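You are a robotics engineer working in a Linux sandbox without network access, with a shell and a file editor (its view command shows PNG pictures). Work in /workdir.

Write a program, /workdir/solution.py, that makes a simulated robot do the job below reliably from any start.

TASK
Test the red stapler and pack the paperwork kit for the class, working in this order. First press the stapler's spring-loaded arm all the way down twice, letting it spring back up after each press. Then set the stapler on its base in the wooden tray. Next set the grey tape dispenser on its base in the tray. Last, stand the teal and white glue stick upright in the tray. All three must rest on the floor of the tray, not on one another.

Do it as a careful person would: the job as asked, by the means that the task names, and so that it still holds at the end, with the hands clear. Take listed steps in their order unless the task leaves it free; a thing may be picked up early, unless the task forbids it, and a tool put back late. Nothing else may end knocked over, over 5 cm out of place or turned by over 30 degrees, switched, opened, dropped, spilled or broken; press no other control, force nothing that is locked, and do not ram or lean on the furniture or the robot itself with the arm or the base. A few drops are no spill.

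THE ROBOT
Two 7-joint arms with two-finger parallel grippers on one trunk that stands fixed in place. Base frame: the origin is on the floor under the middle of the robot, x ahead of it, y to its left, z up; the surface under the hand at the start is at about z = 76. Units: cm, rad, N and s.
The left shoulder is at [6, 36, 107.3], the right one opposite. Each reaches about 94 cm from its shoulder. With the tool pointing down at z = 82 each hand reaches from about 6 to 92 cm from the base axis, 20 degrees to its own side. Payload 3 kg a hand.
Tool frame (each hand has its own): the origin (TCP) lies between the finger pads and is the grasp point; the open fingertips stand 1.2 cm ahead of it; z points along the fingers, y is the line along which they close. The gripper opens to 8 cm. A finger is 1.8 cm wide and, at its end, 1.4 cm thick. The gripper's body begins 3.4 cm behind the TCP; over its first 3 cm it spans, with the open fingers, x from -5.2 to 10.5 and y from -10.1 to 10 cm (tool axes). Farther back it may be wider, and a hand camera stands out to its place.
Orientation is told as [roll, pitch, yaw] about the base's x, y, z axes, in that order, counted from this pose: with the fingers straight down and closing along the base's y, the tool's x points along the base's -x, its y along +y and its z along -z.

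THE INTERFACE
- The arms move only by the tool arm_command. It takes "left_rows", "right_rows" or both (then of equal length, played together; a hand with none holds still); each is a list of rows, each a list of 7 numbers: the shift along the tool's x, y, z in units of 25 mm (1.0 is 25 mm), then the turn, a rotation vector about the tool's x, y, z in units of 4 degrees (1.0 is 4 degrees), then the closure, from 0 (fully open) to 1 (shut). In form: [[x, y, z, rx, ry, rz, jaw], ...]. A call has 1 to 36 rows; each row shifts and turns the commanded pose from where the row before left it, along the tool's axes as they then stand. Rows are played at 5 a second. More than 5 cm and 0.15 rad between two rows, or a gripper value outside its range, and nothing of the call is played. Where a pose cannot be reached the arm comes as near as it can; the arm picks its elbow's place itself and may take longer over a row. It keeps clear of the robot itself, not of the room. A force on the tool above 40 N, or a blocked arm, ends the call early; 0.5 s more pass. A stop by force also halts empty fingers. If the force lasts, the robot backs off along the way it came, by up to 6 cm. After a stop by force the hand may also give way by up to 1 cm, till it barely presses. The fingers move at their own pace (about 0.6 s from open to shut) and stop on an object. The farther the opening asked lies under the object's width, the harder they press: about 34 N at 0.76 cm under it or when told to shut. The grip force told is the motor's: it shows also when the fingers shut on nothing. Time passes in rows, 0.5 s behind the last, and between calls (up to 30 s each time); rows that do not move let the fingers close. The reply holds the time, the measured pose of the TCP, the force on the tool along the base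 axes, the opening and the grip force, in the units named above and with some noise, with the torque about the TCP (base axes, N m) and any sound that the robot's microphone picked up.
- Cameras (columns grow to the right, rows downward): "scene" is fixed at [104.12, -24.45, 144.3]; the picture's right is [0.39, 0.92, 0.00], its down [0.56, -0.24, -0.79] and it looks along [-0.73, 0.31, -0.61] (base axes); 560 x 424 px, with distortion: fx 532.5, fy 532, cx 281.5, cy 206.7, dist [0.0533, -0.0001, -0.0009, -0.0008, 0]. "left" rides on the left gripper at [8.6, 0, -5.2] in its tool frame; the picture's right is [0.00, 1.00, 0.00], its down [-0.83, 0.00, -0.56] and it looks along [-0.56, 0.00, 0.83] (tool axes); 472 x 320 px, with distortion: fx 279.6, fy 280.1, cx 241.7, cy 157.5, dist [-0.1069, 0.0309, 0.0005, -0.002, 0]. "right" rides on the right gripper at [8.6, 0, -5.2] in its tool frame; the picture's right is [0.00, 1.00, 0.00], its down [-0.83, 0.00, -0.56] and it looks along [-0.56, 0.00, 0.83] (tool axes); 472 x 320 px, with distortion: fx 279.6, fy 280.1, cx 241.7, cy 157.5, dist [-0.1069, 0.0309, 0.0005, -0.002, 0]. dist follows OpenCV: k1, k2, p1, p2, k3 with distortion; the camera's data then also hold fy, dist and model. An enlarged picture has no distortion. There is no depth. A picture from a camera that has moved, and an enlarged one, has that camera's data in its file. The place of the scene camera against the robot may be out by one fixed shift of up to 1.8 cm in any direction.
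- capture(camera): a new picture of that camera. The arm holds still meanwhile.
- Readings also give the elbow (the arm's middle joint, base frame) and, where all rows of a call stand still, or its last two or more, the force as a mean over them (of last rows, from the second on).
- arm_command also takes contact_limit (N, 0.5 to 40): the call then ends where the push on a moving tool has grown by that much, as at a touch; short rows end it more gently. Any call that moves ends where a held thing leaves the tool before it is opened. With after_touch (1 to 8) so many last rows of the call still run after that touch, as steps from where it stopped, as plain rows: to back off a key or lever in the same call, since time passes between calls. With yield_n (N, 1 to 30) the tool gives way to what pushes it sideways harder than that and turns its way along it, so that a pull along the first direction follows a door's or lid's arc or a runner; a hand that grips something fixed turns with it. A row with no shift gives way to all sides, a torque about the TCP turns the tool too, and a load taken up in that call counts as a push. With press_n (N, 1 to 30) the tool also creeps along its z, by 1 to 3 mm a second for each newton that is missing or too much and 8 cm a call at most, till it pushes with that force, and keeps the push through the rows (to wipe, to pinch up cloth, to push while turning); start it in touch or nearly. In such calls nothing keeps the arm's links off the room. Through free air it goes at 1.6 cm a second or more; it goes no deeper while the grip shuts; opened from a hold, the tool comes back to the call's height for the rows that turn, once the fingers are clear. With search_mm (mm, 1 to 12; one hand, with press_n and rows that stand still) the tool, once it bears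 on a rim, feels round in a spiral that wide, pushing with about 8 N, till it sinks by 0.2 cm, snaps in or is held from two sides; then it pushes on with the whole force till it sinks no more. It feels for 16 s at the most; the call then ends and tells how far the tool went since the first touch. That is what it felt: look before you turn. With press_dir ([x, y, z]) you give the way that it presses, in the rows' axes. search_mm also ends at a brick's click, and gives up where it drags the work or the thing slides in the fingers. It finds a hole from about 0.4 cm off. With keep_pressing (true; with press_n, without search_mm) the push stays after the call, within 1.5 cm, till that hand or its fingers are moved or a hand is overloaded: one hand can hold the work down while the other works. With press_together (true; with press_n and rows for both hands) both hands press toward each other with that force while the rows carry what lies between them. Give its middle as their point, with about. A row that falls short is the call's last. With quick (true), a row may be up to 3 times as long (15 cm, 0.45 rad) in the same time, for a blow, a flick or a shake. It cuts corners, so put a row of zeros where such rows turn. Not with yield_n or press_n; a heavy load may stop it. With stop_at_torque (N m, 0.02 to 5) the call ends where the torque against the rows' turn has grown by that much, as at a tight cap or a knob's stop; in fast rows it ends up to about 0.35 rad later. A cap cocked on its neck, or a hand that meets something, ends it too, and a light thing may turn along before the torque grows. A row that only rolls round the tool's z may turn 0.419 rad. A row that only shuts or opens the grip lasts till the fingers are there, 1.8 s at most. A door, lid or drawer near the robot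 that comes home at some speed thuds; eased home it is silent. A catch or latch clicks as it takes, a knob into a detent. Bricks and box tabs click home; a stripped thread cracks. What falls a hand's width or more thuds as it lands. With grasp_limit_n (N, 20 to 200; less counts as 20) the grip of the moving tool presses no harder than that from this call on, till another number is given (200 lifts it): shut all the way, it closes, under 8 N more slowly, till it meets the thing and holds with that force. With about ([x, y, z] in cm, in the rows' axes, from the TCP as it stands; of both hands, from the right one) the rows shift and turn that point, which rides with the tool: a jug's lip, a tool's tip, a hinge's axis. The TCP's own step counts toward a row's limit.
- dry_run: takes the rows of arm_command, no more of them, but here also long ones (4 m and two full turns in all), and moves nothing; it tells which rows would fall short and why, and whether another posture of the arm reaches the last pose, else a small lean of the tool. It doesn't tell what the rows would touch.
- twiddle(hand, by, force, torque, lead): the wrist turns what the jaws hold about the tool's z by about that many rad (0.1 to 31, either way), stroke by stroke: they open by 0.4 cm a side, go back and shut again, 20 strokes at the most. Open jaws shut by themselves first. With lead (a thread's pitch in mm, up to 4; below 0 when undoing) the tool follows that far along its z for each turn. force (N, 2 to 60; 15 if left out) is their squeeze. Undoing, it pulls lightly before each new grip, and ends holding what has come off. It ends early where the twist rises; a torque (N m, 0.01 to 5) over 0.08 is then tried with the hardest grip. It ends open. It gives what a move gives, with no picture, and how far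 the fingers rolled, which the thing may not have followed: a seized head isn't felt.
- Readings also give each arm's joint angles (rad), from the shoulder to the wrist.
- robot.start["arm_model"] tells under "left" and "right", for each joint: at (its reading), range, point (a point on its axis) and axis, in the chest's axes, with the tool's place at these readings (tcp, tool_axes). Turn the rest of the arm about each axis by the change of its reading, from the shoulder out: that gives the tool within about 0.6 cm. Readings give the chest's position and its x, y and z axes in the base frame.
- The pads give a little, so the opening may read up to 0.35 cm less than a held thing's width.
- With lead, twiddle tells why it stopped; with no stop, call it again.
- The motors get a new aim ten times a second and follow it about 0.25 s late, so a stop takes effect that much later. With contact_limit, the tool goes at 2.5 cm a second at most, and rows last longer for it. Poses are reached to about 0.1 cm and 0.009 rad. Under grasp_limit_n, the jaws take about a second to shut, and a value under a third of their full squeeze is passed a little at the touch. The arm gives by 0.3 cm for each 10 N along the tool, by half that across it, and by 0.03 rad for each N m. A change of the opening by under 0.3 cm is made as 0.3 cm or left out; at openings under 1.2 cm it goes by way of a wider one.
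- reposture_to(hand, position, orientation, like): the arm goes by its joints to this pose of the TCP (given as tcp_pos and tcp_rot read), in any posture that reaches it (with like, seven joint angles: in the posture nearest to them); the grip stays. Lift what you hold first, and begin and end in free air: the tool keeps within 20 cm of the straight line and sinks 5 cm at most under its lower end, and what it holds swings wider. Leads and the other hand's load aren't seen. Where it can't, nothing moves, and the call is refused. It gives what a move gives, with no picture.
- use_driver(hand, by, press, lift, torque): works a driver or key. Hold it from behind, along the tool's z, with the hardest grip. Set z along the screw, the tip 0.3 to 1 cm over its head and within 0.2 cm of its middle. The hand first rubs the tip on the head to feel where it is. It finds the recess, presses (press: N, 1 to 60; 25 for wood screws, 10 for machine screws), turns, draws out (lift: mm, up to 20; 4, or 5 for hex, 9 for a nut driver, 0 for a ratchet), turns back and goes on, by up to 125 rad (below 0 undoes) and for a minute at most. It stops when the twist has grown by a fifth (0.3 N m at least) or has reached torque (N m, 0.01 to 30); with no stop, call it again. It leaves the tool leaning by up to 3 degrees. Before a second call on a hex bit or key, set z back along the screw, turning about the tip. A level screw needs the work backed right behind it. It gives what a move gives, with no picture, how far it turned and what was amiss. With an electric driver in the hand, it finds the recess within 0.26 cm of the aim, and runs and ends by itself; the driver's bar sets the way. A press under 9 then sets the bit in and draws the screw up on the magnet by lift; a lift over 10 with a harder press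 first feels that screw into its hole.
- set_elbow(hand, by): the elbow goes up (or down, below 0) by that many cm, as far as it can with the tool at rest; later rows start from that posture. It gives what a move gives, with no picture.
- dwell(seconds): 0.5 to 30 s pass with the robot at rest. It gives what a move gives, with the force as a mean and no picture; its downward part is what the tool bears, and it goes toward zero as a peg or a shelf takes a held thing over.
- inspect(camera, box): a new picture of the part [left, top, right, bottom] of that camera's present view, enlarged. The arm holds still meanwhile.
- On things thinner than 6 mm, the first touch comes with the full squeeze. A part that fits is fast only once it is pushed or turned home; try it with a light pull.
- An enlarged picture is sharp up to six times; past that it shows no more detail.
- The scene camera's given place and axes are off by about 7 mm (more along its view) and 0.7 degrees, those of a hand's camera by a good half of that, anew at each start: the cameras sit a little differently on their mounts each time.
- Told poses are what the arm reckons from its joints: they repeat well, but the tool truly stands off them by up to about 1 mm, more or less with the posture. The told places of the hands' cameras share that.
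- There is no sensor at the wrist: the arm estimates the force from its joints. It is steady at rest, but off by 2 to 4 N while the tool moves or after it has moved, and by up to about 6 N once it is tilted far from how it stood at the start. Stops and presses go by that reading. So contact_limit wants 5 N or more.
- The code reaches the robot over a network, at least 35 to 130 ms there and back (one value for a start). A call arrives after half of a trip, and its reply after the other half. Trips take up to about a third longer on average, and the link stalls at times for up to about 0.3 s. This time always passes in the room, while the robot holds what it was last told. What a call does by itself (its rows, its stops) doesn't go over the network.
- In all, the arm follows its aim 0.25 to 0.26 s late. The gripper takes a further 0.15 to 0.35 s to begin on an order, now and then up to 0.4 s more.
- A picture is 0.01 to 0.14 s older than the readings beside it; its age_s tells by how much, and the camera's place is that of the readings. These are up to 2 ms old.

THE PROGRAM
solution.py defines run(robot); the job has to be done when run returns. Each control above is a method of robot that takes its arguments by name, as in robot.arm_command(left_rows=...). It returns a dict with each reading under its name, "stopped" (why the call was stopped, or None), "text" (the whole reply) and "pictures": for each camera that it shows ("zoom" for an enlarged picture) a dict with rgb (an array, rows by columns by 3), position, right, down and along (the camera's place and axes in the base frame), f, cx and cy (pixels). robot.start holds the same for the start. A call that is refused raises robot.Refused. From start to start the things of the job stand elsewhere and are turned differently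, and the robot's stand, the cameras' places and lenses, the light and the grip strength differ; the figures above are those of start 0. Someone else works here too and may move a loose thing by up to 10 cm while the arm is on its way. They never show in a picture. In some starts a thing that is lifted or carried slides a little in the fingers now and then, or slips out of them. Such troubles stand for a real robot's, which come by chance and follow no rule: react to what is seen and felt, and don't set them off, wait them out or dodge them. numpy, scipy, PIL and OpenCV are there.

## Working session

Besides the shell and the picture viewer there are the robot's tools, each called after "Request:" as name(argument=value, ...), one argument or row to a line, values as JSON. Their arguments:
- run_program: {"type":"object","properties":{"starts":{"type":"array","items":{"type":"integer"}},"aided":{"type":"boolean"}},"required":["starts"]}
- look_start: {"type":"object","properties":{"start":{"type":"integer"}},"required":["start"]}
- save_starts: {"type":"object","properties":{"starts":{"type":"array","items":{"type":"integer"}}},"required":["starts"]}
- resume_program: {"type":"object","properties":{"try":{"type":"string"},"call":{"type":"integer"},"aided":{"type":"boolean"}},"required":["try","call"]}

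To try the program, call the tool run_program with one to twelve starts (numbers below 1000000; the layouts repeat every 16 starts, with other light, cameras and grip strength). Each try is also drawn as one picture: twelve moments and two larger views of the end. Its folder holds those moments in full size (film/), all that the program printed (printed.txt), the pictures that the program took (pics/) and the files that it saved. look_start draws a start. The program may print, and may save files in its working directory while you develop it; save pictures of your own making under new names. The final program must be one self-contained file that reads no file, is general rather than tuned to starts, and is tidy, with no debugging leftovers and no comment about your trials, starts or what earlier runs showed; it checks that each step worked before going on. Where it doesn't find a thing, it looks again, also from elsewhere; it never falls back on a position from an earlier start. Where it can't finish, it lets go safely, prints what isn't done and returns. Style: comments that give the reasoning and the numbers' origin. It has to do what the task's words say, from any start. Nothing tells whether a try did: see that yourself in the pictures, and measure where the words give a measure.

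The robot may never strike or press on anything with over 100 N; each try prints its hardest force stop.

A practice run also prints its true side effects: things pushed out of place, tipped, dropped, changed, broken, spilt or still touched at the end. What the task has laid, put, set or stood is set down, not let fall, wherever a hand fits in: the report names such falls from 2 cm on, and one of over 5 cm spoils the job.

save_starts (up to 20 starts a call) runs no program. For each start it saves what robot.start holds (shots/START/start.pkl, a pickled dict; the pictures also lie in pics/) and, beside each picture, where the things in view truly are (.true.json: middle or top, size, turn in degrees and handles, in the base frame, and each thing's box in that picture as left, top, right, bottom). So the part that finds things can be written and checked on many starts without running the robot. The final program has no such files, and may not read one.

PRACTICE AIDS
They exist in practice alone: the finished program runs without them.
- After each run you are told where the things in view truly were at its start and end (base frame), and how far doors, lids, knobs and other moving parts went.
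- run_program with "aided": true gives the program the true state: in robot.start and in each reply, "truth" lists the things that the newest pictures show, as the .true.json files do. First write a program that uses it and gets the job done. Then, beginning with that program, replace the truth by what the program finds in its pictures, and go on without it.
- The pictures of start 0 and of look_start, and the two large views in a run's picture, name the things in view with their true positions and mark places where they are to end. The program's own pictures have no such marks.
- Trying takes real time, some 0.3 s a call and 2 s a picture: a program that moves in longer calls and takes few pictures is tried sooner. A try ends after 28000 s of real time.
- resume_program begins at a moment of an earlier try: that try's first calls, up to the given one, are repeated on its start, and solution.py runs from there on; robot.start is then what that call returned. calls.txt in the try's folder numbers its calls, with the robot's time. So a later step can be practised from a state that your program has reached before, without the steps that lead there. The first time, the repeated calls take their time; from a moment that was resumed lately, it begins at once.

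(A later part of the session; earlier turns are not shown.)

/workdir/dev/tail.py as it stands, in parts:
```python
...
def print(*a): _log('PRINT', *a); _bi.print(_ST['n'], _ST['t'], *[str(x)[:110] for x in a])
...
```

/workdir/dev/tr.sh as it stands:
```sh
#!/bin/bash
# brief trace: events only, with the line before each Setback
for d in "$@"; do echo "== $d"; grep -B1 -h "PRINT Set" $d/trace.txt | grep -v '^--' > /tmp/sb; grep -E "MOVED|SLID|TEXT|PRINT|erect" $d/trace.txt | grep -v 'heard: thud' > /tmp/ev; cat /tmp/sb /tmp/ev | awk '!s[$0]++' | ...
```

Request:
run_program(
  starts=[6,7,9,10,11,12,13,14,15,16,20,21],
  aided=true,
)

```text
start 6: the program ran to its end; ended at 237 s after 201 calls; force stops 0; side effects: none; picture: runs/009_start6/film.png
truly, at the start (base frame, cm): stapler arm middle [57.0, 32.3, 80.1], turned to -0.0 degrees (shut 0.0, open 9.0); stapler middle [56.9, 32.4, 77.6], turned -31.0 degrees; tray top [55.0, -1.9, 76.6], turned 154.0 degrees; tape dispenser middle [51.1, -32.4, 79.6], turned -163.0 degrees; glue stick middle [76.8, 3.1, 80.8], turned 106.0 degrees; braided zip pull middle [77.4, -15.1, 76.4], turned 8.0 degrees; braided zip pull middle [77.4, -9.9, 76.4], turned -6.0 degrees; wooden project tray middle [55.0, -1.9, 77.4], turned 154.0 degrees; flip lid middle [86.8, -9.9, 80.9], turned to -0.0 degrees (shut 0.0, open 140.0); flip lid middle [88.2, -9.8, 80.9], turned to -0.0 degrees (shut 0.0, open 140.0); pale pink bead box middle [86.8, -10.0, 78.4], turned -85.0 degrees; receipt pad middle [79.0, -35.0, 76.4], turned -90.0 degrees; flip lid middle [89.5, -9.6, 80.9], turned to -0.0 degrees (shut 0.0, open 140.0); silver bead box middle [88.2, -10.0, 78.4], turned -87.0 degrees; flip lid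 middle [90.8, -9.7, 80.9], turned to -0.0 degrees (shut 0.0, open 140.0); peach bead box middle [89.5, -9.8, 78.4], turned -85.0 degrees
truly, at the end (base frame, cm): stapler arm middle [59.7, 1.3, 80.7], turned to -0.0 degrees (shut 0.0, open 9.0); stapler middle [59.5, 1.3, 78.2], turned -25.0 degrees; tray top [55.0, -1.9, 76.6], turned 154.0 degrees; tape dispenser middle [56.2, -6.8, 80.2], turned 154.0 degrees; glue stick middle [49.3, 5.3, 81.4], turned 113.0 degrees; wooden project tray middle [55.0, -1.9, 77.4], turned 154.0 degrees
truly, parts that move: stapler arm turns from 0 (shut) to 9 (open) degrees: -0 at the start, -0 to 9 on the way, -0 at the end; flip lid turns from 0 (shut) to 140 (open) degrees: -0 at the start, -0 to -0 on the way, -0 at the end; flip lid turns from 0 (shut) to 140 (open) degrees: -0 at the start, -0 to -0 on the way, -0 at the end; flip lid turns from 0 (shut) to 140 (open) degrees: -0 at the start, -0 to -0 on the way, -0 at the end; flip lid turns from 0 (shut) to 140 (open) degrees: -0 at the start, -0 to -0 on the way, -0 at the end; flip lid turns from 0 (shut) to 140 (open) degrees: -0 at the start, -0 to -0 on the way, -0 at the end; purple lighter key slides from 0 (shut) to 5 (open) mm: -0 at the start, -0 to -0 on the way, -0 at the end
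201 236.8 Stopped, as the tray can't be found. Not done: clear the hands.

start 7: the program ran to its end; ended at 144 s after 110 calls; force stops 0; side effects: none; picture: runs/009_start7/film.png
truly, at the start (base frame, cm): stapler arm middle [53.5, 29.8, 80.1], turned to -0.0 degrees (shut 0.0, open 9.0); stapler middle [53.4, 29.9, 77.6], turned -62.0 degrees; tray top [53.7, 4.0, 76.6], turned 25.0 degrees; tape dispenser middle [44.9, -43.6, 79.7], turned -124.0 degrees; glue stick middle [61.7, -21.0, 80.8], turned 76.0 degrees; braided zip pull middle [72.4, -20.1, 76.4], turned 8.0 degrees; braided zip pull middle [72.4, -14.9, 76.4], turned -6.0 degrees; wooden project tray middle [53.7, 4.0, 77.4], turned 25.0 degrees; bead jar lid middle [69.0, 50.0, 84.4], turned -90.0 degrees; flip lid middle [81.8, -14.9, 80.9], turned to -0.0 degrees (shut 0.0, open 140.0); receipt pad middle [74.0, -40.0, 76.4], turned -90.0 degrees; flip lid middle [83.2, -14.8, 80.9], turned to -0.0 degrees (shut 0.0, open 140.0); pale pink bead box middle [81.8, -15.0, 78.4], turned -85.0 degrees; bead jar middle [69.0, 50.0, 80.4], turned -90.0 degrees; flip lid middle [84.5, -14.6, 80.9], turned to -0.0 degrees (shut 0.0, open 140.0); silver bead box middle [83.2, -15.0, 78.4], turned -87.0 degrees
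truly, at the end (base frame, cm): stapler arm middle [54.1, 9.3, 80.7], turned to -0.0 degrees (shut 0.0, open 9.0); stapler middle [54.3, 9.4, 78.2], turned -154.0 degrees; tray top [53.7, 4.0, 76.6], turned 25.0 degrees; tape dispenser middle [57.7, 1.7, 80.2], turned -155.0 degrees; glue stick middle [47.7, -3.5, 81.4], turned 13.0 degrees; bead jar lid middle [69.0, 50.0, 84.4], turned -90.0 degrees; bead jar lid middle [69.0, 59.0, 84.4], turned -90.0 degrees; bead jar middle [69.0, 50.0, 80.4], turned -90.0 degrees; bead jar middle [69.0, 59.0, 80.4], turned -90.0 degrees; receipt pad middle [74.0, -40.0, 76.4], turned -90.0 degrees
truly, parts that move: stapler arm turns from 0 (shut) to 9 (open) degrees: -0 at the start, -0 to 9 on the way, -0 at the end; flip lid turns from 0 (shut) to 140 (open) degrees: -0 at the start, -0 to -0 on the way, -0 at the end; flip lid turns from 0 (shut) to 140 (open) degrees: -0 at the start, -0 to -0 on the way, -0 at the end; flip lid turns from 0 (shut) to 140 (open) degrees: -0 at the start, -0 to -0 on the way, -0 at the end; flip lid turns from 0 (shut) to 140 (open) degrees: -0 at the start, -0 to -0 on the way, -0 at the end; flip lid turns from 0 (shut) to 140 (open) degrees: -0 at the start, -0 to -0 on the way, -0 at the end
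110 143.9 Done: the stapler is tested and the kit is packed.

start 9: the program ran to its end; ended at 233 s after 198 calls; force stops 0; side effects: none; picture: runs/009_start9/film.png
truly, at the start (base frame, cm): stapler arm middle [54.6, 26.8, 80.1], turned to -0.0 degrees (shut 0.0, open 9.0); stapler middle [54.5, 26.9, 77.6], turned -66.0 degrees; tray top [59.6, 3.1, 76.6], turned -93.0 degrees; tape dispenser middle [55.2, -35.4, 79.6], turned -140.0 degrees; glue stick middle [69.0, 18.8, 80.8], turned 103.0 degrees; bead jar middle [74.0, 55.0, 80.4], turned -90.0 degrees; wooden project tray middle [59.6, 3.1, 77.4], turned -93.0 degrees; braided zip pull middle [77.4, -15.1, 76.4], turned 8.0 degrees; braided zip pull middle [77.4, -9.9, 76.4], turned -6.0 degrees; bead jar lid middle [74.0, 64.0, 84.4], turned -90.0 degrees
truly, at the end (base frame, cm): stapler arm middle [54.7, 0.6, 80.7], turned to -0.0 degrees (shut 0.0, open 9.0); stapler middle [54.7, 0.7, 78.2], turned -92.0 degrees; tape dispenser middle [63.4, 0.3, 80.2], turned -92.0 degrees; glue stick middle [58.1, 11.4, 81.4], turned 99.0 degrees; receipt pad middle [79.0, -35.0, 76.4], turned -90.0 degrees; rubber stamp middle [101.0, -40.0, 79.9], turned 0.0 degrees; braided zip pull middle [77.4, -15.1, 76.4], turned 8.0 degrees
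truly, parts that move: stapler arm turns from 0 (shut) to 9 (open) degrees: -0 at the start, -0 to 9 on the way, -0 at the end; flip lid turns from 0 (shut) to 140 (open) degrees: -0 at the start, -0 to -0 on the way, -0 at the end; flip lid turns from 0 (shut) to 140 (open) degrees: -0 at the start, -0 to -0 on the way, -0 at the end; flip lid turns from 0 (shut) to 140 (open) degrees: -0 at the start, -0 to -0 on the way, -0 at the end; flip lid turns from 0 (shut) to 140 (open) degrees: -0 at the start, -0 to -0 on the way, -0 at the end; flip lid turns from 0 (shut) to 140 (open) degrees: -0 at the start, -0 to -0 on the way, -0 at the end; purple lighter key slides from 0 (shut) to 5 (open) mm: -0 at the start, -0 to -0 on the way, -0 at the end; orange lighter key slides from 0 (shut) to 5 (open) mm: -0 at the start, -0 to -0 on the way, -0 at the end
198 232.6 Stopped, as the tray can't be found. Not done: clear the hands.

start 10: the program ran to its end; ended at 182 s after 148 calls; force stops 0; side effects: none; picture: runs/009_start10/film.png
truly, at the start (base frame, cm): stapler arm middle [46.0, 39.7, 80.1], turned to -0.0 degrees (shut 0.0, open 9.0); stapler middle [46.1, 39.7, 77.6], turned 173.0 degrees; tray top [53.4, 19.7, 76.6], turned 5.0 degrees; tape dispenser middle [54.1, -25.7, 79.6], turned 73.0 degrees; glue stick middle [67.0, 1.1, 80.8], turned 128.0 degrees; braided zip pull middle [72.4, -4.9, 76.4], turned -6.0 degrees; braided zip pull middle [72.4, -10.1, 76.4], turned 8.0 degrees; flip lid middle [81.8, -4.9, 80.9], turned to -0.0 degrees (shut 0.0, open 140.0); wooden project tray middle [53.4, 19.7, 77.4], turned 5.0 degrees; flip lid middle [83.2, -4.8, 80.9], turned to -0.0 degrees (shut 0.0, open 140.0); flip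 lid middle [84.5, -4.6, 80.9], turned to -0.0 degrees (shut 0.0, open 140.0); pale pink bead box middle [81.8, -5.0, 78.4], turned -85.0 degrees; flip lid middle [85.8, -4.7, 80.9], turned to -0.0 degrees (shut 0.0, open 140.0); silver bead box middle [83.2, -5.0, 78.4], turned -87.0 degrees; peach bead box middle [84.5, -4.8, 78.4], turned -85.0 degrees; pale pink bead box middle [85.9, -4.8, 78.4], turned -86.0 degrees
truly, at the end (base frame, cm): stapler arm middle [50.1, 24.4, 80.7], turned to -0.0 degrees (shut 0.0, open 9.0); stapler middle [50.2, 24.4, 78.2], turned -175.0 degrees; tape dispenser middle [50.9, 15.6, 80.2], turned 5.0 degrees; glue stick middle [61.6, 18.4, 81.4], turned 159.0 degrees; bead jar lid middle [69.0, 60.0, 84.4], turned -90.0 degrees; bead jar middle [69.0, 60.0, 80.4], turned -90.0 degrees; bead jar middle [69.0, 69.0, 80.4], turned -90.0 degrees; wooden project tray middle [53.4, 19.7, 77.4], turned 5.0 degrees
truly, parts that move: stapler arm turns from 0 (shut) to 9 (open) degrees: -0 at the start, -0 to 9 on the way, -0 at the end; flip lid turns from 0 (shut) to 140 (open) degrees: -0 at the start, -0 to -0 on the way, -0 at the end; flip lid turns from 0 (shut) to 140 (open) degrees: -0 at the start, -0 to -0 on the way, -0 at the end; flip lid turns from 0 (shut) to 140 (open) degrees: -0 at the start, -0 to -0 on the way, -0 at the end; flip lid turns from 0 (shut) to 140 (open) degrees: -0 at the start, -0 to -0 on the way, -0 at the end; flip lid turns from 0 (shut) to 140 (open) degrees: -0 at the start, -0 to -0 on the way, -0 at the end
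148 182.3 Done: the stapler is tested and the kit is packed.

start 11: the program ran to its end; ended at 150 s after 107 calls; force stops 0; side effects: none; picture: runs/009_start11/film.png
truly, at the start (base frame, cm): stapler arm middle [67.8, 38.8, 80.1], turned to -0.0 degrees (shut 0.0, open 9.0); stapler middle [67.8, 38.9, 77.6], turned -98.0 degrees; tray top [56.0, 6.4, 76.6], turned 62.0 degrees; tape dispenser middle [50.5, -22.6, 79.6], turned 59.0 degrees; glue stick middle [75.1, 4.6, 80.8], turned -172.0 degrees; wooden project tray middle [56.0, 6.4, 77.4], turned 62.0 degrees; braided zip pull middle [77.4, -10.1, 76.4], turned 8.0 degrees; braided zip pull middle [77.4, -4.9, 76.4], turned -6.0 degrees; bead jar lid middle [74.0, 60.0, 84.4], turned -90.0 degrees; bead jar middle [74.0, 60.0, 80.4], turned -90.0 degrees; flip lid middle [86.8, -4.9, 80.9], turned to -0.0 degrees (shut 0.0, open 140.0); flip lid middle [88.2, -4.8, 80.9], turned to -0.0 degrees (shut 0.0, open 140.0); receipt pad middle [79.0, -30.0, 76.4], turned -90.0 degrees; pale pink bead box middle [86.8, -5.0, 78.4], turned -85.0 degrees; flip lid middle [89.5, -4.6, 80.9], turned to -0.0 degrees (shut 0.0, open 140.0); silver bead box middle [88.2, -5.0, 78.4], turned -87.0 degrees
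truly, at the end (base frame, cm): stapler arm middle [50.4, 6.3, 80.7], turned to -0.0 degrees (shut 0.0, open 9.0); stapler middle [50.5, 6.4, 78.2], turned -118.0 degrees; tray top [56.0, 6.4, 76.6], turned 62.0 degrees; tape dispenser middle [58.2, 2.2, 80.2], turned 63.0 degrees; glue stick middle [58.3, 14.8, 81.4], turned 159.0 degrees; bead jar lid middle [74.0, 60.0, 84.4], turned -90.0 degrees; bead jar lid middle [74.0, 69.0, 84.4], turned -90.0 degrees; bead jar middle [74.0, 60.0, 80.4], turned -90.0 degrees; bead jar middle [74.0, 69.0, 80.4], turned -90.0 degrees
truly, parts that move: stapler arm turns from 0 (shut) to 9 (open) degrees: -0 at the start, -0 to 9 on the way, -0 at the end; flip lid turns from 0 (shut) to 140 (open) degrees: -0 at the start, -0 to -0 on the way, -0 at the end; flip lid turns from 0 (shut) to 140 (open) degrees: -0 at the start, -0 to -0 on the way, -0 at the end; flip lid turns from 0 (shut) to 140 (open) degrees: -0 at the start, -0 to -0 on the way, -0 at the end; flip lid turns from 0 (shut) to 140 (open) degrees: -0 at the start, -0 to -0 on the way, -0 at the end; purple lighter key slides from 0 (shut) to 5 (open) mm: -0 at the start, -0 to -0 on the way, -0 at the end; flip lid turns from 0 (shut) to 140 (open) degrees: -0 at the start, -0 to -0 on the way, -0 at the end
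107 150.1 Done: the stapler is tested and the kit is packed.

start 12: the program ran to its end; ended at 140 s after 108 calls; force stops 0; side effects: none; picture: runs/009_start12/film.png
truly, at the start (base frame, cm): stapler arm middle [55.4, 24.3, 80.1], turned to -0.0 degrees (shut 0.0, open 9.0); stapler middle [55.3, 24.3, 77.6], turned -6.0 degrees; tray top [50.9, 4.3, 76.6], turned -97.0 degrees; tape dispenser middle [57.4, -31.8, 79.6], turned 179.0 degrees; glue stick middle [70.7, 13.0, 80.8], turned 62.0 degrees; wooden project tray middle [50.9, 4.3, 77.4], turned -97.0 degrees; braided zip pull middle [72.4, -10.1, 76.4], turned 8.0 degrees; braided zip pull middle [72.4, -4.9, 76.4], turned -6.0 degrees; receipt pad middle [74.0, -30.0, 76.4], turned -90.0 degrees; flip lid middle [81.8, -4.9, 80.9], turned to -0.0 degrees (shut 0.0, open 140.0); flip lid middle [83.2, -4.8, 80.9], turned to -0.0 degrees (shut 0.0, open 140.0); flip lid middle [84.5, -4.6, 80.9], turned to -0.0 degrees (shut 0.0, open 140.0); pale pink bead box middle [81.8, -5.0, 78.4], turned -85.0 degrees; silver bead box middle [83.2, -5.0, 78.4], turned -87.0 degrees; flip lid middle [85.8, -4.7, 80.9], turned to -0.0 degrees (shut 0.0, open 140.0); peach bead box middle [84.5, -4.8, 78.4], turned -85.0 degrees
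truly, at the end (base frame, cm): stapler arm middle [45.9, 2.0, 80.7], turned to -0.0 degrees (shut 0.0, open 9.0); stapler middle [45.9, 2.2, 78.2], turned -97.0 degrees; tray top [50.9, 4.3, 76.6], turned -97.0 degrees; tape dispenser middle [54.3, 1.0, 80.2], turned -97.0 degrees; glue stick middle [50.2, 12.7, 81.4], turned 50.0 degrees; bead jar lid middle [69.0, 60.0, 84.4], turned -90.0 degrees; bead jar lid middle [69.0, 69.0, 84.4], turned -90.0 degrees; bead jar middle [69.0, 60.0, 80.4], turned -90.0 degrees; bead jar middle [69.0, 69.0, 80.4], turned -90.0 degrees
truly, parts that move: stapler arm turns from 0 (shut) to 9 (open) degrees: -0 at the start, -0 to 9 on the way, -0 at the end; flip lid turns from 0 (shut) to 140 (open) degrees: -0 at the start, -0 to -0 on the way, -0 at the end; flip lid turns from 0 (shut) to 140 (open) degrees: -0 at the start, -0 to -0 on the way, -0 at the end; flip lid turns from 0 (shut) to 140 (open) degrees: -0 at the start, -0 to -0 on the way, -0 at the end; flip lid turns from 0 (shut) to 140 (open) degrees: -0 at the start, -0 to -0 on the way, -0 at the end; flip lid turns from 0 (shut) to 140 (open) degrees: -0 at the start, -0 to -0 on the way, -0 at the end
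108 139.8 Done: the stapler is tested and the kit is packed.

start 13: the program ran to its end; ended at 140 s after 106 calls; force stops 0; side effects: none; picture: runs/009_start13/film.png
truly, at the start (base frame, cm): stapler arm middle [55.0, 31.0, 80.1], turned to -0.0 degrees (shut 0.0, open 9.0); stapler middle [54.9, 31.0, 77.6], turned -13.0 degrees; tray top [53.2, 12.0, 76.6], turned 9.0 degrees; tape dispenser middle [60.7, -17.1, 79.6], turned -174.0 degrees; glue stick middle [81.3, -2.2, 80.8], turned -29.0 degrees; braided zip pull middle [77.4, -15.1, 76.4], turned 8.0 degrees; braided zip pull middle [77.4, -9.9, 76.4], turned -6.0 degrees; flip lid middle [86.8, -9.9, 80.9], turned to -0.0 degrees (shut 0.0, open 140.0); flip lid middle [88.2, -9.8, 80.9], turned to -0.0 degrees (shut 0.0, open 140.0); flip lid middle [89.5, -9.6, 80.9], turned to -0.0 degrees (shut 0.0, open 140.0); pale pink bead box middle [86.8, -10.0, 78.4], turned -85.0 degrees; flip lid middle [90.8, -9.7, 80.9], turned to -0.0 degrees (shut 0.0, open 140.0); silver bead box middle [88.2, -10.0, 78.4], turned -87.0 degrees; pale pink bead box middle [90.9, -9.8, 78.4], turned -86.0 degrees; receipt pad middle [79.0, -35.0, 76.4], turned -90.0 degrees; bead jar lid middle [74.0, 55.0, 84.4], turned -90.0 degrees
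truly, at the end (base frame, cm): stapler arm middle [50.1, 16.5, 80.7], turned to -0.0 degrees (shut 0.0, open 9.0); stapler middle [49.9, 16.5, 78.2], turned 9.0 degrees; tray top [53.2, 12.0, 76.6], turned 9.0 degrees; tape dispenser middle [51.6, 7.9, 80.2], turned -172.0 degrees; glue stick middle [61.5, 11.2, 81.4], turned -25.0 degrees; bead jar lid middle [74.0, 55.0, 84.4], turned -90.0 degrees; bead jar middle [74.0, 55.0, 80.4], turned -90.0 degrees
truly, parts that move: stapler arm turns from 0 (shut) to 9 (open) degrees: -0 at the start, -0 to 9 on the way, -0 at the end; flip lid turns from 0 (shut) to 140 (open) degrees: -0 at the start, -0 to -0 on the way, -0 at the end; flip lid turns from 0 (shut) to 140 (open) degrees: -0 at the start, -0 to -0 on the way, -0 at the end; flip lid turns from 0 (shut) to 140 (open) degrees: -0 at the start, -0 to -0 on the way, -0 at the end; flip lid turns from 0 (shut) to 140 (open) degrees: -0 at the start, -0 to -0 on the way, -0 at the end
106 140.1 Done: the stapler is tested and the kit is packed.

start 14: the program ran to its end; ended at 259 s after 230 calls; force stops 0; side effects: none; picture: runs/009_start14/film.png
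truly, at the start (base frame, cm): stapler arm middle [49.5, 30.7, 80.1], turned to -0.0 degrees (shut 0.0, open 9.0); stapler middle [49.6, 30.7, 77.6], turned 162.0 degrees; tray top [53.7, 7.2, 76.6], turned -177.0 degrees; tape dispenser middle [62.6, -28.4, 79.6], turned -94.0 degrees; glue stick middle [84.5, 3.9, 80.8], turned -142.0 degrees; braided zip pull middle [77.4, -15.1, 76.4], turned 8.0 degrees; bead jar lid middle [74.0, 55.0, 84.4], turned -90.0 degrees; braided zip pull middle [77.4, -9.9, 76.4], turned -6.0 degrees; receipt pad middle [79.0, -35.0, 76.4], turned -90.0 degrees; flip lid middle [86.8, -9.9, 80.9], turned to -0.0 degrees (shut 0.0, open 140.0); flip lid middle [88.2, -9.8, 80.9], turned to -0.0 degrees (shut 0.0, open 140.0); bead jar middle [74.0, 55.0, 80.4], turned -90.0 degrees; flip lid middle [89.5, -9.6, 80.9], turned to -0.0 degrees (shut 0.0, open 140.0); pale pink bead box middle [86.8, -10.0, 78.4], turned -85.0 degrees; flip lid middle [90.8, -9.7, 80.9], turned to -0.0 degrees (shut 0.0, open 140.0); silver bead box middle [88.2, -10.0, 78.4], turned -87.0 degrees
truly, at the end (base frame, cm): stapler arm middle [56.4, 12.0, 80.7], turned to -0.0 degrees (shut 0.0, open 9.0); stapler middle [56.5, 12.0, 78.2], turned -178.0 degrees; tape dispenser middle [57.0, 3.4, 80.2], turned -178.0 degrees; glue stick middle [45.3, 8.9, 81.4], turned -115.0 degrees; receipt pad middle [79.0, -35.0, 76.4], turned -90.0 degrees; bead jar lid middle [74.0, 55.0, 84.4], turned -90.0 degrees; bead jar lid middle [74.0, 64.0, 84.4], turned -90.0 degrees; bead jar middle [74.0, 55.0, 80.4], turned -90.0 degrees; rubber stamp middle [101.0, -40.0, 79.9], turned 0.0 degrees; bead jar middle [74.0, 64.0, 80.4], turned -90.0 degrees; braided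 zip pull middle [77.4, -15.1, 76.4], turned 8.0 degrees
truly, parts that move: stapler arm turns from 0 (shut) to 9 (open) degrees: -0 at the start, -0 to 9 on the way, -0 at the end; flip lid turns from 0 (shut) to 140 (open) degrees: -0 at the start, -0 to -0 on the way, -0 at the end; flip lid turns from 0 (shut) to 140 (open) degrees: -0 at the start, -0 to -0 on the way, -0 at the end; flip lid turns from 0 (shut) to 140 (open) degrees: -0 at the start, -0 to -0 on the way, -0 at the end; flip lid turns from 0 (shut) to 140 (open) degrees: -0 at the start, -0 to -0 on the way, -0 at the end; flip lid turns from 0 (shut) to 140 (open) degrees: -0 at the start, -0 to -0 on the way, -0 at the end; purple lighter key slides from 0 (shut) to 5 (open) mm: -0 at the start, -0 to -0 on the way, -0 at the end
16 20.0 Setback: the stapler is not where it was
230 259.2 Stopped, as the tray can't be found. Not done: clear the hands.

start 15: the program ran to its end; ended at 224 s after 196 calls; force stops 0; side effects: none; picture: runs/009_start15/film.png
truly, at the start (base frame, cm): stapler arm middle [58.8, 25.9, 80.1], turned to -0.0 degrees (shut 0.0, open 9.0); stapler middle [58.7, 25.9, 77.6], turned 6.0 degrees; tray top [58.8, 2.5, 76.6], turned -105.0 degrees; tape dispenser middle [51.2, -29.8, 79.6], turned 59.0 degrees; glue stick middle [65.2, -19.5, 80.8], turned 11.0 degrees; braided zip pull middle [77.4, -20.1, 76.4], turned 8.0 degrees; braided zip pull middle [77.4, -14.9, 76.4], turned -6.0 degrees; receipt pad middle [79.0, -40.0, 76.4], turned -90.0 degrees; flip lid middle [86.8, -14.9, 80.9], turned to -0.0 degrees (shut 0.0, open 140.0); flip lid middle [88.2, -14.8, 80.9], turned to -0.0 degrees (shut 0.0, open 140.0); wooden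 project tray middle [58.8, 2.5, 77.4], turned -105.0 degrees; pale pink bead box middle [86.8, -15.0, 78.4], turned -85.0 degrees; bead jar lid middle [74.0, 50.0, 84.4], turned -90.0 degrees; flip lid middle [89.5, -14.6, 80.9], turned to -0.0 degrees (shut 0.0, open 140.0); silver bead box middle [88.2, -15.0, 78.4], turned -87.0 degrees; flip lid middle [90.8, -14.7, 80.9], turned to -0.0 degrees (shut 0.0, open 140.0)
truly, at the end (base frame, cm): stapler arm middle [54.9, 6.4, 80.7], turned to -0.0 degrees (shut 0.0, open 9.0); stapler middle [54.9, 6.6, 78.2], turned -105.0 degrees; tape dispenser middle [63.3, 4.2, 80.2], turned 75.0 degrees; glue stick middle [53.1, -4.4, 81.4], turned 5.0 degrees; receipt pad middle [79.0, -40.0, 76.4], turned -90.0 degrees; bead jar lid middle [74.0, 50.0, 84.4], turned -90.0 degrees; braided zip pull middle [77.4, -20.1, 76.4], turned 8.0 degrees; bead jar middle [74.0, 50.0, 80.4], turned -90.0 degrees; rubber stamp middle [101.0, -45.0, 79.9], turned 0.0 degrees; braided zip pull middle [77.4, -14.9, 76.4], turned -6.0 degrees; flip lid middle [86.8, -14.9, 80.9], turned to -0.0 degrees (shut 0.0, open 140.0); flip lid middle [88.2, -14.8, 80.9], turned to -0.0 degrees (shut 0.0, open 140.0); flip lid middle [89.5, -14.6, 80.9], turned to -0.0 degrees (shut 0.0, open 140.0); pale pink bead box middle [86.8, -15.0, 78.4], turned -85.0 degrees; flip lid middle [90.8, -14.7, 80.9], turned to -0.0 degrees (shut 0.0, open 140.0); silver bead box middle [88.2, -15.0, 78.4], turned -87.0 degrees
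truly, parts that move: stapler arm turns from 0 (shut) to 9 (open) degrees: -0 at the start, -0 to 9 on the way, -0 at the end; flip lid turns from 0 (shut) to 140 (open) degrees: -0 at the start, -0 to -0 on the way, -0 at the end; flip lid turns from 0 (shut) to 140 (open) degrees: -0 at the start, -0 to -0 on the way, -0 at the end; flip lid turns from 0 (shut) to 140 (open) degrees: -0 at the start, -0 to -0 on the way, -0 at the end; flip lid turns from 0 (shut) to 140 (open) degrees: -0 at the start, -0 to -0 on the way, -0 at the end; flip lid turns from 0 (shut) to 140 (open) degrees: -0 at the start, -0 to -0 on the way, -0 at the end; purple lighter key slides from 0 (shut) to 5 (open) mm: -0 at the start, -0 to -0 on the way, -0 at the end; flip lid turns from 0 (shut) to 140 (open) degrees: -0 at the start, -0 to -0 on the way, -0 at the end
196 224.3 Stopped, as the tray can't be found. Not done: clear the hands.

start 16: the program ran to its end; ended at 179 s after 145 calls; force stops 0; side effects: none; picture: runs/009_start16/film.png
truly, at the start (base frame, cm): stapler arm middle [54.6, 26.8, 80.1], turned to -0.0 degrees (shut 0.0, open 9.0); stapler middle [54.6, 26.7, 77.6], turned 110.0 degrees; tray top [48.2, 5.0, 76.6], turned -86.0 degrees; tape dispenser middle [45.8, -25.1, 79.6], turned -133.0 degrees; glue stick middle [67.1, 12.2, 80.8], turned -77.0 degrees; wooden project tray middle [48.2, 5.0, 77.4], turned -86.0 degrees; braided zip pull middle [72.4, -10.1, 76.4], turned 8.0 degrees; braided zip pull middle [72.4, -4.9, 76.4], turned -6.0 degrees; bead jar lid middle [69.0, 60.0, 84.4], turned -90.0 degrees; flip lid middle [81.8, -4.9, 80.9], turned to -0.0 degrees (shut 0.0, open 140.0); bead jar middle [69.0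, 60.0, 80.4], turned -90.0 degrees; flip lid middle [83.2, -4.8, 80.9], turned to -0.0 degrees (shut 0.0, open 140.0); pattern handout middle [82.8, 40.4, 76.0], its own corners [[69.1, 52.3, 76.0], [67.0, 31.4, 76.0], [96.6, 28.6, 76.5], [98.6, 49.5, 76.0]], 100% lying open; pale pink bead box middle [81.8, -5.0, 78.4], turned -85.0 degrees; flip lid middle [84.5, -4.6, 80.9], turned to -0.0 degrees (shut 0.0, open 140.0); pattern handout middle [84.5, 27.7, 76.0], its own corners [[68.8, 36.9, 76.0], [70.6, 16.0, 76.3], [100.2, 18.4, 76.0], [98.4, 39.3, 76.0]], 100% lying open
truly, at the end (base frame, cm): stapler arm middle [53.3, 2.8, 80.7], turned to -0.0 degrees (shut 0.0, open 9.0); stapler middle [53.4, 2.6, 78.2], turned 94.0 degrees; tray top [48.2, 5.0, 76.6], turned -86.0 degrees; tape dispenser middle [44.7, 2.2, 80.2], turned -86.0 degrees; glue stick middle [49.7, 13.2, 81.4], turned -68.0 degrees
truly, parts that move: stapler arm turns from 0 (shut) to 9 (open) degrees: -0 at the start, -0 to 9 on the way, -0 at the end; flip lid turns from 0 (shut) to 140 (open) degrees: -0 at the start, -0 to -0 on the way, -0 at the end; flip lid turns from 0 (shut) to 140 (open) degrees: -0 at the start, -0 to -0 on the way, -0 at the end; flip lid turns from 0 (shut) to 140 (open) degrees: -0 at the start, -0 to -0 on the way, -0 at the end; flip lid turns from 0 (shut) to 140 (open) degrees: -0 at the start, -0 to -0 on the way, -0 at the end; flip lid turns from 0 (shut) to 140 (open) degrees: -0 at the start, -0 to -0 on the way, -0 at the end
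60 79.9 Setback: stopped in row 5 (right hand): the held thing left the tool; the commanded pose is now the measured o
145 179.0 Done: the stapler is tested and the kit is packed.

start 20: the program ran to its end; ended at 236 s after 215 calls; force stops 0; side effects: none; picture: runs/009_start20/film.png
truly, at the start (base frame, cm): stapler arm middle [59.4, 35.9, 80.1], turned to -0.0 degrees (shut 0.0, open 9.0); stapler middle [59.3, 35.8, 77.6], turned 23.0 degrees; tray top [51.3, 0.4, 76.6], turned -94.0 degrees; tape dispenser middle [51.9, -29.9, 79.6], turned 89.0 degrees; glue stick middle [66.4, 20.0, 80.8], turned -2.0 degrees; wooden project tray middle [51.3, 0.4, 77.4], turned -94.0 degrees; braided zip pull middle [77.4, -15.1, 76.4], turned 8.0 degrees; braided zip pull middle [77.4, -9.9, 76.4], turned -6.0 degrees; flip lid middle [86.8, -9.9, 80.9], turned to -0.0 degrees (shut 0.0, open 140.0); bead jar lid middle [74.0, 55.0, 84.4], turned -90.0 degrees; flip lid middle [88.2, -9.8, 80.9], turned to -0.0 degrees (shut 0.0, open 140.0)
truly, at the end (base frame, cm): stapler arm middle [46.3, -2.1, 80.7], turned to -0.0 degrees (shut 0.0, open 9.0); stapler middle [46.3, -2.0, 78.2], turned -94.0 degrees; tape dispenser middle [55.0, -2.6, 80.2], turned 85.0 degrees; glue stick middle [50.0, 8.9, 81.4], turned -8.0 degrees; receipt pad middle [79.0, -35.0, 76.4], turned -90.0 degrees; bead jar lid middle [74.0, 55.0, 84.4], turned -90.0 degrees; bead jar middle [74.0, 55.0, 80.4], turned -90.0 degrees; rubber stamp middle [101.0, -40.0, 79.9], turned 0.0 degrees; braided zip pull middle [77.4, -15.1, 76.4], turned 8.0 degrees
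truly, parts that move: stapler arm turns from 0 (shut) to 9 (open) degrees: -0 at the start, -0 to 9 on the way, -0 at the end; flip lid turns from 0 (shut) to 140 (open) degrees: -0 at the start, -0 to -0 on the way, -0 at the end; flip lid turns from 0 (shut) to 140 (open) degrees: -0 at the start, -0 to -0 on the way, -0 at the end; flip lid turns from 0 (shut) to 140 (open) degrees: -0 at the start, -0 to -0 on the way, -0 at the end; flip lid turns from 0 (shut) to 140 (open) degrees: -0 at the start, -0 to -0 on the way, -0 at the end; flip lid turns from 0 (shut) to 140 (open) degrees: -0 at the start, -0 to -0 on the way, -0 at the end; purple lighter key slides from 0 (shut) to 5 (open) mm: -0 at the start, -0 to -0 on the way, -0 at the end; orange lighter key slides from 0 (shut) to 5 (open) mm: -0 at the start, -0 to -0 on the way, -0 at the end
16 19.4 Setback: the stapler is not where it was
215 235.8 Stopped, as the tray can't be found. Not done: clear the hands.

start 21: the program ran to its end; ended at 147 s after 121 calls; force stops 0; side effects: none; picture: runs/009_start21/film.png
truly, at the start (base frame, cm): stapler arm middle [47.8, 28.5, 80.1], turned to -0.0 degrees (shut 0.0, open 9.0); stapler middle [47.9, 28.4, 77.6], turned 133.0 degrees; tray top [50.2, 6.3, 76.6], turned 106.0 degrees; tape dispenser middle [50.2, -19.1, 79.6], turned -108.0 degrees; glue stick middle [65.9, 6.2, 80.8], turned 76.0 degrees; wooden project tray middle [50.2, 6.3, 77.4], turned 106.0 degrees; braided zip pull middle [72.4, -10.1, 76.4], turned 8.0 degrees; flip lid middle [81.8, -4.9, 80.9], turned to -0.0 degrees (shut 0.0, open 140.0); braided zip pull middle [72.4, -4.9, 76.4], turned -6.0 degrees; flip lid middle [83.2, -4.8, 80.9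], turned to -0.0 degrees (shut 0.0, open 140.0); flip lid middle [84.5, -4.6, 80.9], turned to -0.0 degrees (shut 0.0, open 140.0); pale pink bead box middle [81.8, -5.0, 78.4], turned -85.0 degrees; flip lid middle [85.8, -4.7, 80.9], turned to -0.0 degrees (shut 0.0, open 140.0); silver bead box middle [83.2, -5.0, 78.4], turned -87.0 degrees; peach bead box middle [84.5, -4.8, 78.4], turned -85.0 degrees; receipt pad middle [74.0, -30.0, 76.4], turned -90.0 degrees
truly, at the end (base frame, cm): stapler arm middle [54.0, 10.5, 80.7], turned to -0.0 degrees (shut 0.0, open 9.0); stapler middle [54.1, 10.3, 78.2], turned 106.0 degrees; tray top [50.2, 6.3, 76.6], turned 106.0 degrees; tape dispenser middle [45.6, 8.1, 80.2], turned -73.0 degrees; glue stick middle [56.3, -0.5, 81.4], turned 29.0 degrees; bead jar lid middle [69.0, 60.0, 84.4], turned -90.0 degrees; bead jar lid middle [69.0, 69.0, 84.4], turned -90.0 degrees; bead jar middle [69.0, 60.0, 80.4], turned -90.0 degrees; bead jar middle [69.0, 69.0, 80.4], turned -90.0 degrees
truly, parts that move: stapler arm turns from 0 (shut) to 9 (open) degrees: -0 at the start, -0 to 9 on the way, -0 at the end; flip lid turns from 0 (shut) to 140 (open) degrees: -0 at the start, -0 to -0 on the way, -0 at the end; flip lid turns from 0 (shut) to 140 (open) degrees: -0 at the start, -0 to -0 on the way, -0 at the end; flip lid turns from 0 (shut) to 140 (open) degrees: -0 at the start, -0 to -0 on the way, -0 at the end; flip lid turns from 0 (shut) to 140 (open) degrees: -0 at the start, -0 to -0 on the way, -0 at the end; flip lid turns from 0 (shut) to 140 (open) degrees: -0 at the start, -0 to -0 on the way, -0 at the end
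55 66.8 Setback: the tape dispenser is not where it was
121 147.1 Done: the stapler is tested and the kit is packed.
```

```bash
cd /workdir; dev/tr.sh runs/009_* | grep -v Done; for d in runs/009_*; do echo $d; grep -A6 "> inspect" $d/trace.txt | grep locate | cut -c1-110; done | cut -d' ' -f3- | paste -sd' ' | sed 's/runs/\n/g; s/  */ /g; s/\[[^]]*\] tilt 0 //g; s/locate//g' | fold -w 250
```

```text
== runs/009_start10
== runs/009_start11
== runs/009_start12
== runs/009_start13
65 83.6 SEEN-SLIDE [ 0.45 -0.11 -0.42] [-0.    0.58  0.  ] err [-0.64 -0.21  0.44] 1
== runs/009_start14
15 20.0 MOVED stapler [49.6, 30.7, 77.6] 162.0 -> [51.7, 24.3, 77.6] -179.0 tilt 0
16 20.0   fit confirm stapler -0.00 (0.51) shift 0.00 err [-2.03  6.4   0.  ] -19
16 20.0 PRINT Setback: the stapler is not where it was
230 259.2 PRINT Stopped, as the tray can't be found. Not done: clear the hands.
== runs/009_start15
124 153.8 TEXT right hand would fall short: row 1, 2 (row 1: the arm would meet the robot's body; short by 3.5 cm and 0.349 rad; no clear posture reaches the last pose fr
196 224.3 PRINT Stopped, as the tray can't be found. Not done: clear the hands.
== runs/009_start16
60 79.9 TEXT stopped in row 5 (right hand): the held thing left the tool; the commanded pose is now the measured one
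60 79.9 PRINT Setback: stopped in row 5 (right hand): the held thing left the tool; the commanded pose is now the measured one
101 125.1 SEEN-SLIDE [0.29 0.05 0.43] [0.   1.11 0.  ] err [-0.05 -0.1  -0.4 ] 1
123 152.3 SEEN-SLIDE [ 0.13 -0.13  2.68] [ 0.   -0.03  0.  ] err [-0.06  0.25  0.15] 0
== runs/009_start20
14 17.8 MOVED stapler [59.3, 35.8, 77.6] 23.0 -> [59.1, 35.3, 77.6] 22.0 tilt 0
15 19.4 MOVED stapler [59.1, 35.3, 77.6] 22.0 -> [57.3, 30.8, 77.6] 10.0 tilt 0
16 19.4   fit confirm stapler -0.02 (0.35) shift 0.00 err [2.04 4.9  0.  ] 13
16 19.4 PRINT Setback: the stapler is not where it was
215 235.8 PRINT Stopped, as the tray can't be found. Not done: clear the hands.
== runs/009_start21
54 66.8 MOVED tape dispenser [50.2, -19.1, 79.6] -108.0 -> [48.1, -20.6, 79.6] -109.0 tilt 0
55 66.8   fit confirm tape dispenser 0.73 (0.84) shift 3.19 err [ 0.71  0.56 -0.  ] -0
55 66.8 PRINT Setback: the tape dispenser is not where it was
55 66.8 MOVED tape dispenser [48.1, -20.6, 79.6] -109.0 -> [46.8, -21.4, 79.6] -109.0 tilt 0
56 67.8 MOVED tape dispenser [46.8, -21.4, 79.6] -109.0 -> [43.6, -23.4, 79.6] -104.0 tilt 0
== runs/009_start6
201 236.8 PRINT Stopped, as the tray can't be found. Not done: clear the hands.
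== runs/009_start7
== runs/009_start9
198 232.6 PRINT Stopped, as the tray can't be found. Not done: clear the hands.

/009_start10  stapler 0.91 (3.00) err [ 0.07 -0.07 -0. ] -1  tape dispenser 0.79 (3.00) err [ 0.12 -0.01 -0. ] -1  glue stick 0.92 (3.00) err [ 0.12 -0.09 0.05] 0 
/009_start11  stapler 0.88 (3.00) err [-0.12 -0.06 -0. ] 0  tape dispenser 0.73 (3.00) err [ 0.03 -0.25 -0. ] -2  glue stick 0.90 (3.00) err [ 0.06 -0.06 0.05] 0 
/009_start12  stapler 0.83 (3.00) err [-0.17 -0.26 -0. ] -0  tape dispenser 0.64 (2.91) err [ 0.22 -0.25 -0. ] -0  glue stick 0.85 (3.00) err [-0.19 -0.13 0.05] 0 
/009_start13  stapler 0.87 (3.00) err [-0.05 -0.19 -0. ] 0  tape dispenser 0.50 (2.87) err [-0.35 -0.11 -0. ] 1  glue stick 0.88 (3.00) err [-0.06 0.05 0.05] 0 
/009_start14  stapler 0.89 (3.00) err [ 0.03 -0.02 -0. ] 0  tape dispenser 0.78 (3.00) err [-0.05 -0.07 -0. ] 1  glue stick 0.89 (3.00) err [ 0. -0.05 0.05] 0 
/009_start15  stapler 0.79 (3.00) err [ 0.15 -0.06 -0. ] -0  tape dispenser 0.78 (3.00) err [ 0.15 -0.02 -0. ] -0  glue stick 0.95 (3.00) err [ 0.05 -0.13 0.05] 0 
/009_start16  stapler 0.83 (3.00) err [ 0.03 0.09 -0. ] 1  tape dispenser 0.78 (3.00) err [ 0.12 -0.11 -0. ] -0  glue stick 0.92 (3.00) err [0. 0.11 0.05] 0 
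/009_start20  stapler 0.85 (3.00) err [-0.1 0.04 -0. ] 0  tape dispenser 0.61 (3.00) err [ 0.05 -0.02 -0. ] 0  glue stick 0.86 (3.00) err [-0.05 -0.11 0.05] 0 
/009_start21  stapler 0.86 (3.00) err [-0.06 -0.06 -0. ] -0  tape dispenser 0.70 (3.00) err [ 0.06 -0.16 -0. ] -1  glue stick 0.97 (3.00) err [-0.25 -0.25 0.05] 0 
/009_start6  stapler 0.89 (3.00) err [ 0.04 0.01 -0. ] 0  tape dispenser 0.73 (3.00) err [-0.06 0.11 -0. ] -0  glue stick 0.86 (3.00) err [-0.03 -0. 0.05] 0 
/009_start7  stapler 0.91 (3.00) err [ 0.04 -0.02 -0. ] -0  tape dispenser 0.72 (2.99) err [ 0.12 -0.28 -0. ] 2  glue stick 0.88 (3.00) err [-0.14 -0.17 0.05] 0 
/009_start9  stapler 0.87 (3.00) err [ 0.01 -0.1 -0. ] -1  tape dispenser 0.83 (3.00) err [ 0.15 -0.21 -0. ] -1  glue stick 0.92 (3.00) err [ 0.1 -0.13 0.05] 0
```

```bash
cd /workdir && grep -A12 "> inspect" runs/009_start6/trace.txt | cut -c1-120; grep -B1 -A4 "> inspect" runs/009_start13/trace.txt | cut -c1-120;  python3 - <<'E'
import pickle
for d in ('009_start13','009_start20','009_start6'):
    L=pickle.load(open('runs/'+d+'/log.pkl','rb')); print([(e['n']) for e in L if e['tag']=='look_round'][:8])
E
```

```text
95 130.1 > inspect
106 142.0 > find stapler
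106 142.0   locate stapler 0.89 (3.00) [59.54  1.31 76.6 ] tilt 0 err [ 0.04  0.01 -0.  ] 0
106 142.0 > find tape dispenser
106 142.0   locate tape dispenser 0.73 (3.00) [56.14 -6.69 76.6 ] tilt 0 err [-0.06  0.11 -0.  ] -0
106 142.0 > find glue stick
106 142.0   locate glue stick 0.86 (3.00) [49.27  5.3  76.6 ] tilt 0 err [-0.03 -0.    0.05] 0
106 142.0 > find tray
106 142.0   locate tray 0.16 (1.42) [39.86  0.26 76.  ] tilt 0 err [-15.14   2.16   0.  ] 24
116 152.3   locate tray 0.21 (1.34) [40.03  0.69 76.  ] tilt 0 err [-14.97   2.59   0.  ] 30
127 164.5   locate tray 0.15 (1.79) [ 34.97 -24.04  76.  ] tilt 0 err [-20.03 -22.14   0.  ] -70
137 172.1   locate tray 0.20 (1.49) [40.4  -0.38 76.  ] tilt 0 err [-14.6    1.52   0.  ] 39
147 181.9   locate tray 0.04 (0.14) [ 34.56 -14.64  76.  ] tilt 0 err [-20.44 -12.74   0.  ] -73
94 122.9   fit check_tray tray 0.96 (0.33) shift 0.19 err [ 0.03 -0.06  0.  ] -0
94 122.9 > inspect
105 136.7 > find stapler
105 136.7   locate stapler 0.87 (3.00) [49.85 16.31 76.6 ] tilt 0 err [-0.05 -0.19 -0.  ] 0
105 136.7 > find tape dispenser
105 136.7   locate tape dispenser 0.50 (2.87) [51.25  7.79 76.6 ] tilt 0 err [-0.35 -0.11 -0.  ] 1
[99, 102, 105]
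[21, 24, 27, 31, 34, 37, 126, 129]
[100, 103, 106, 110, 113, 116, 121, 124]
```

```bash
cd /workdir && python3 dev/show.py 009_start13:99:tape 009_start13:102:tape 009_start13:105:tape 009_start6:100:w 009_start6:103:w 009_start6:106:w
```

```text
(no output)
```

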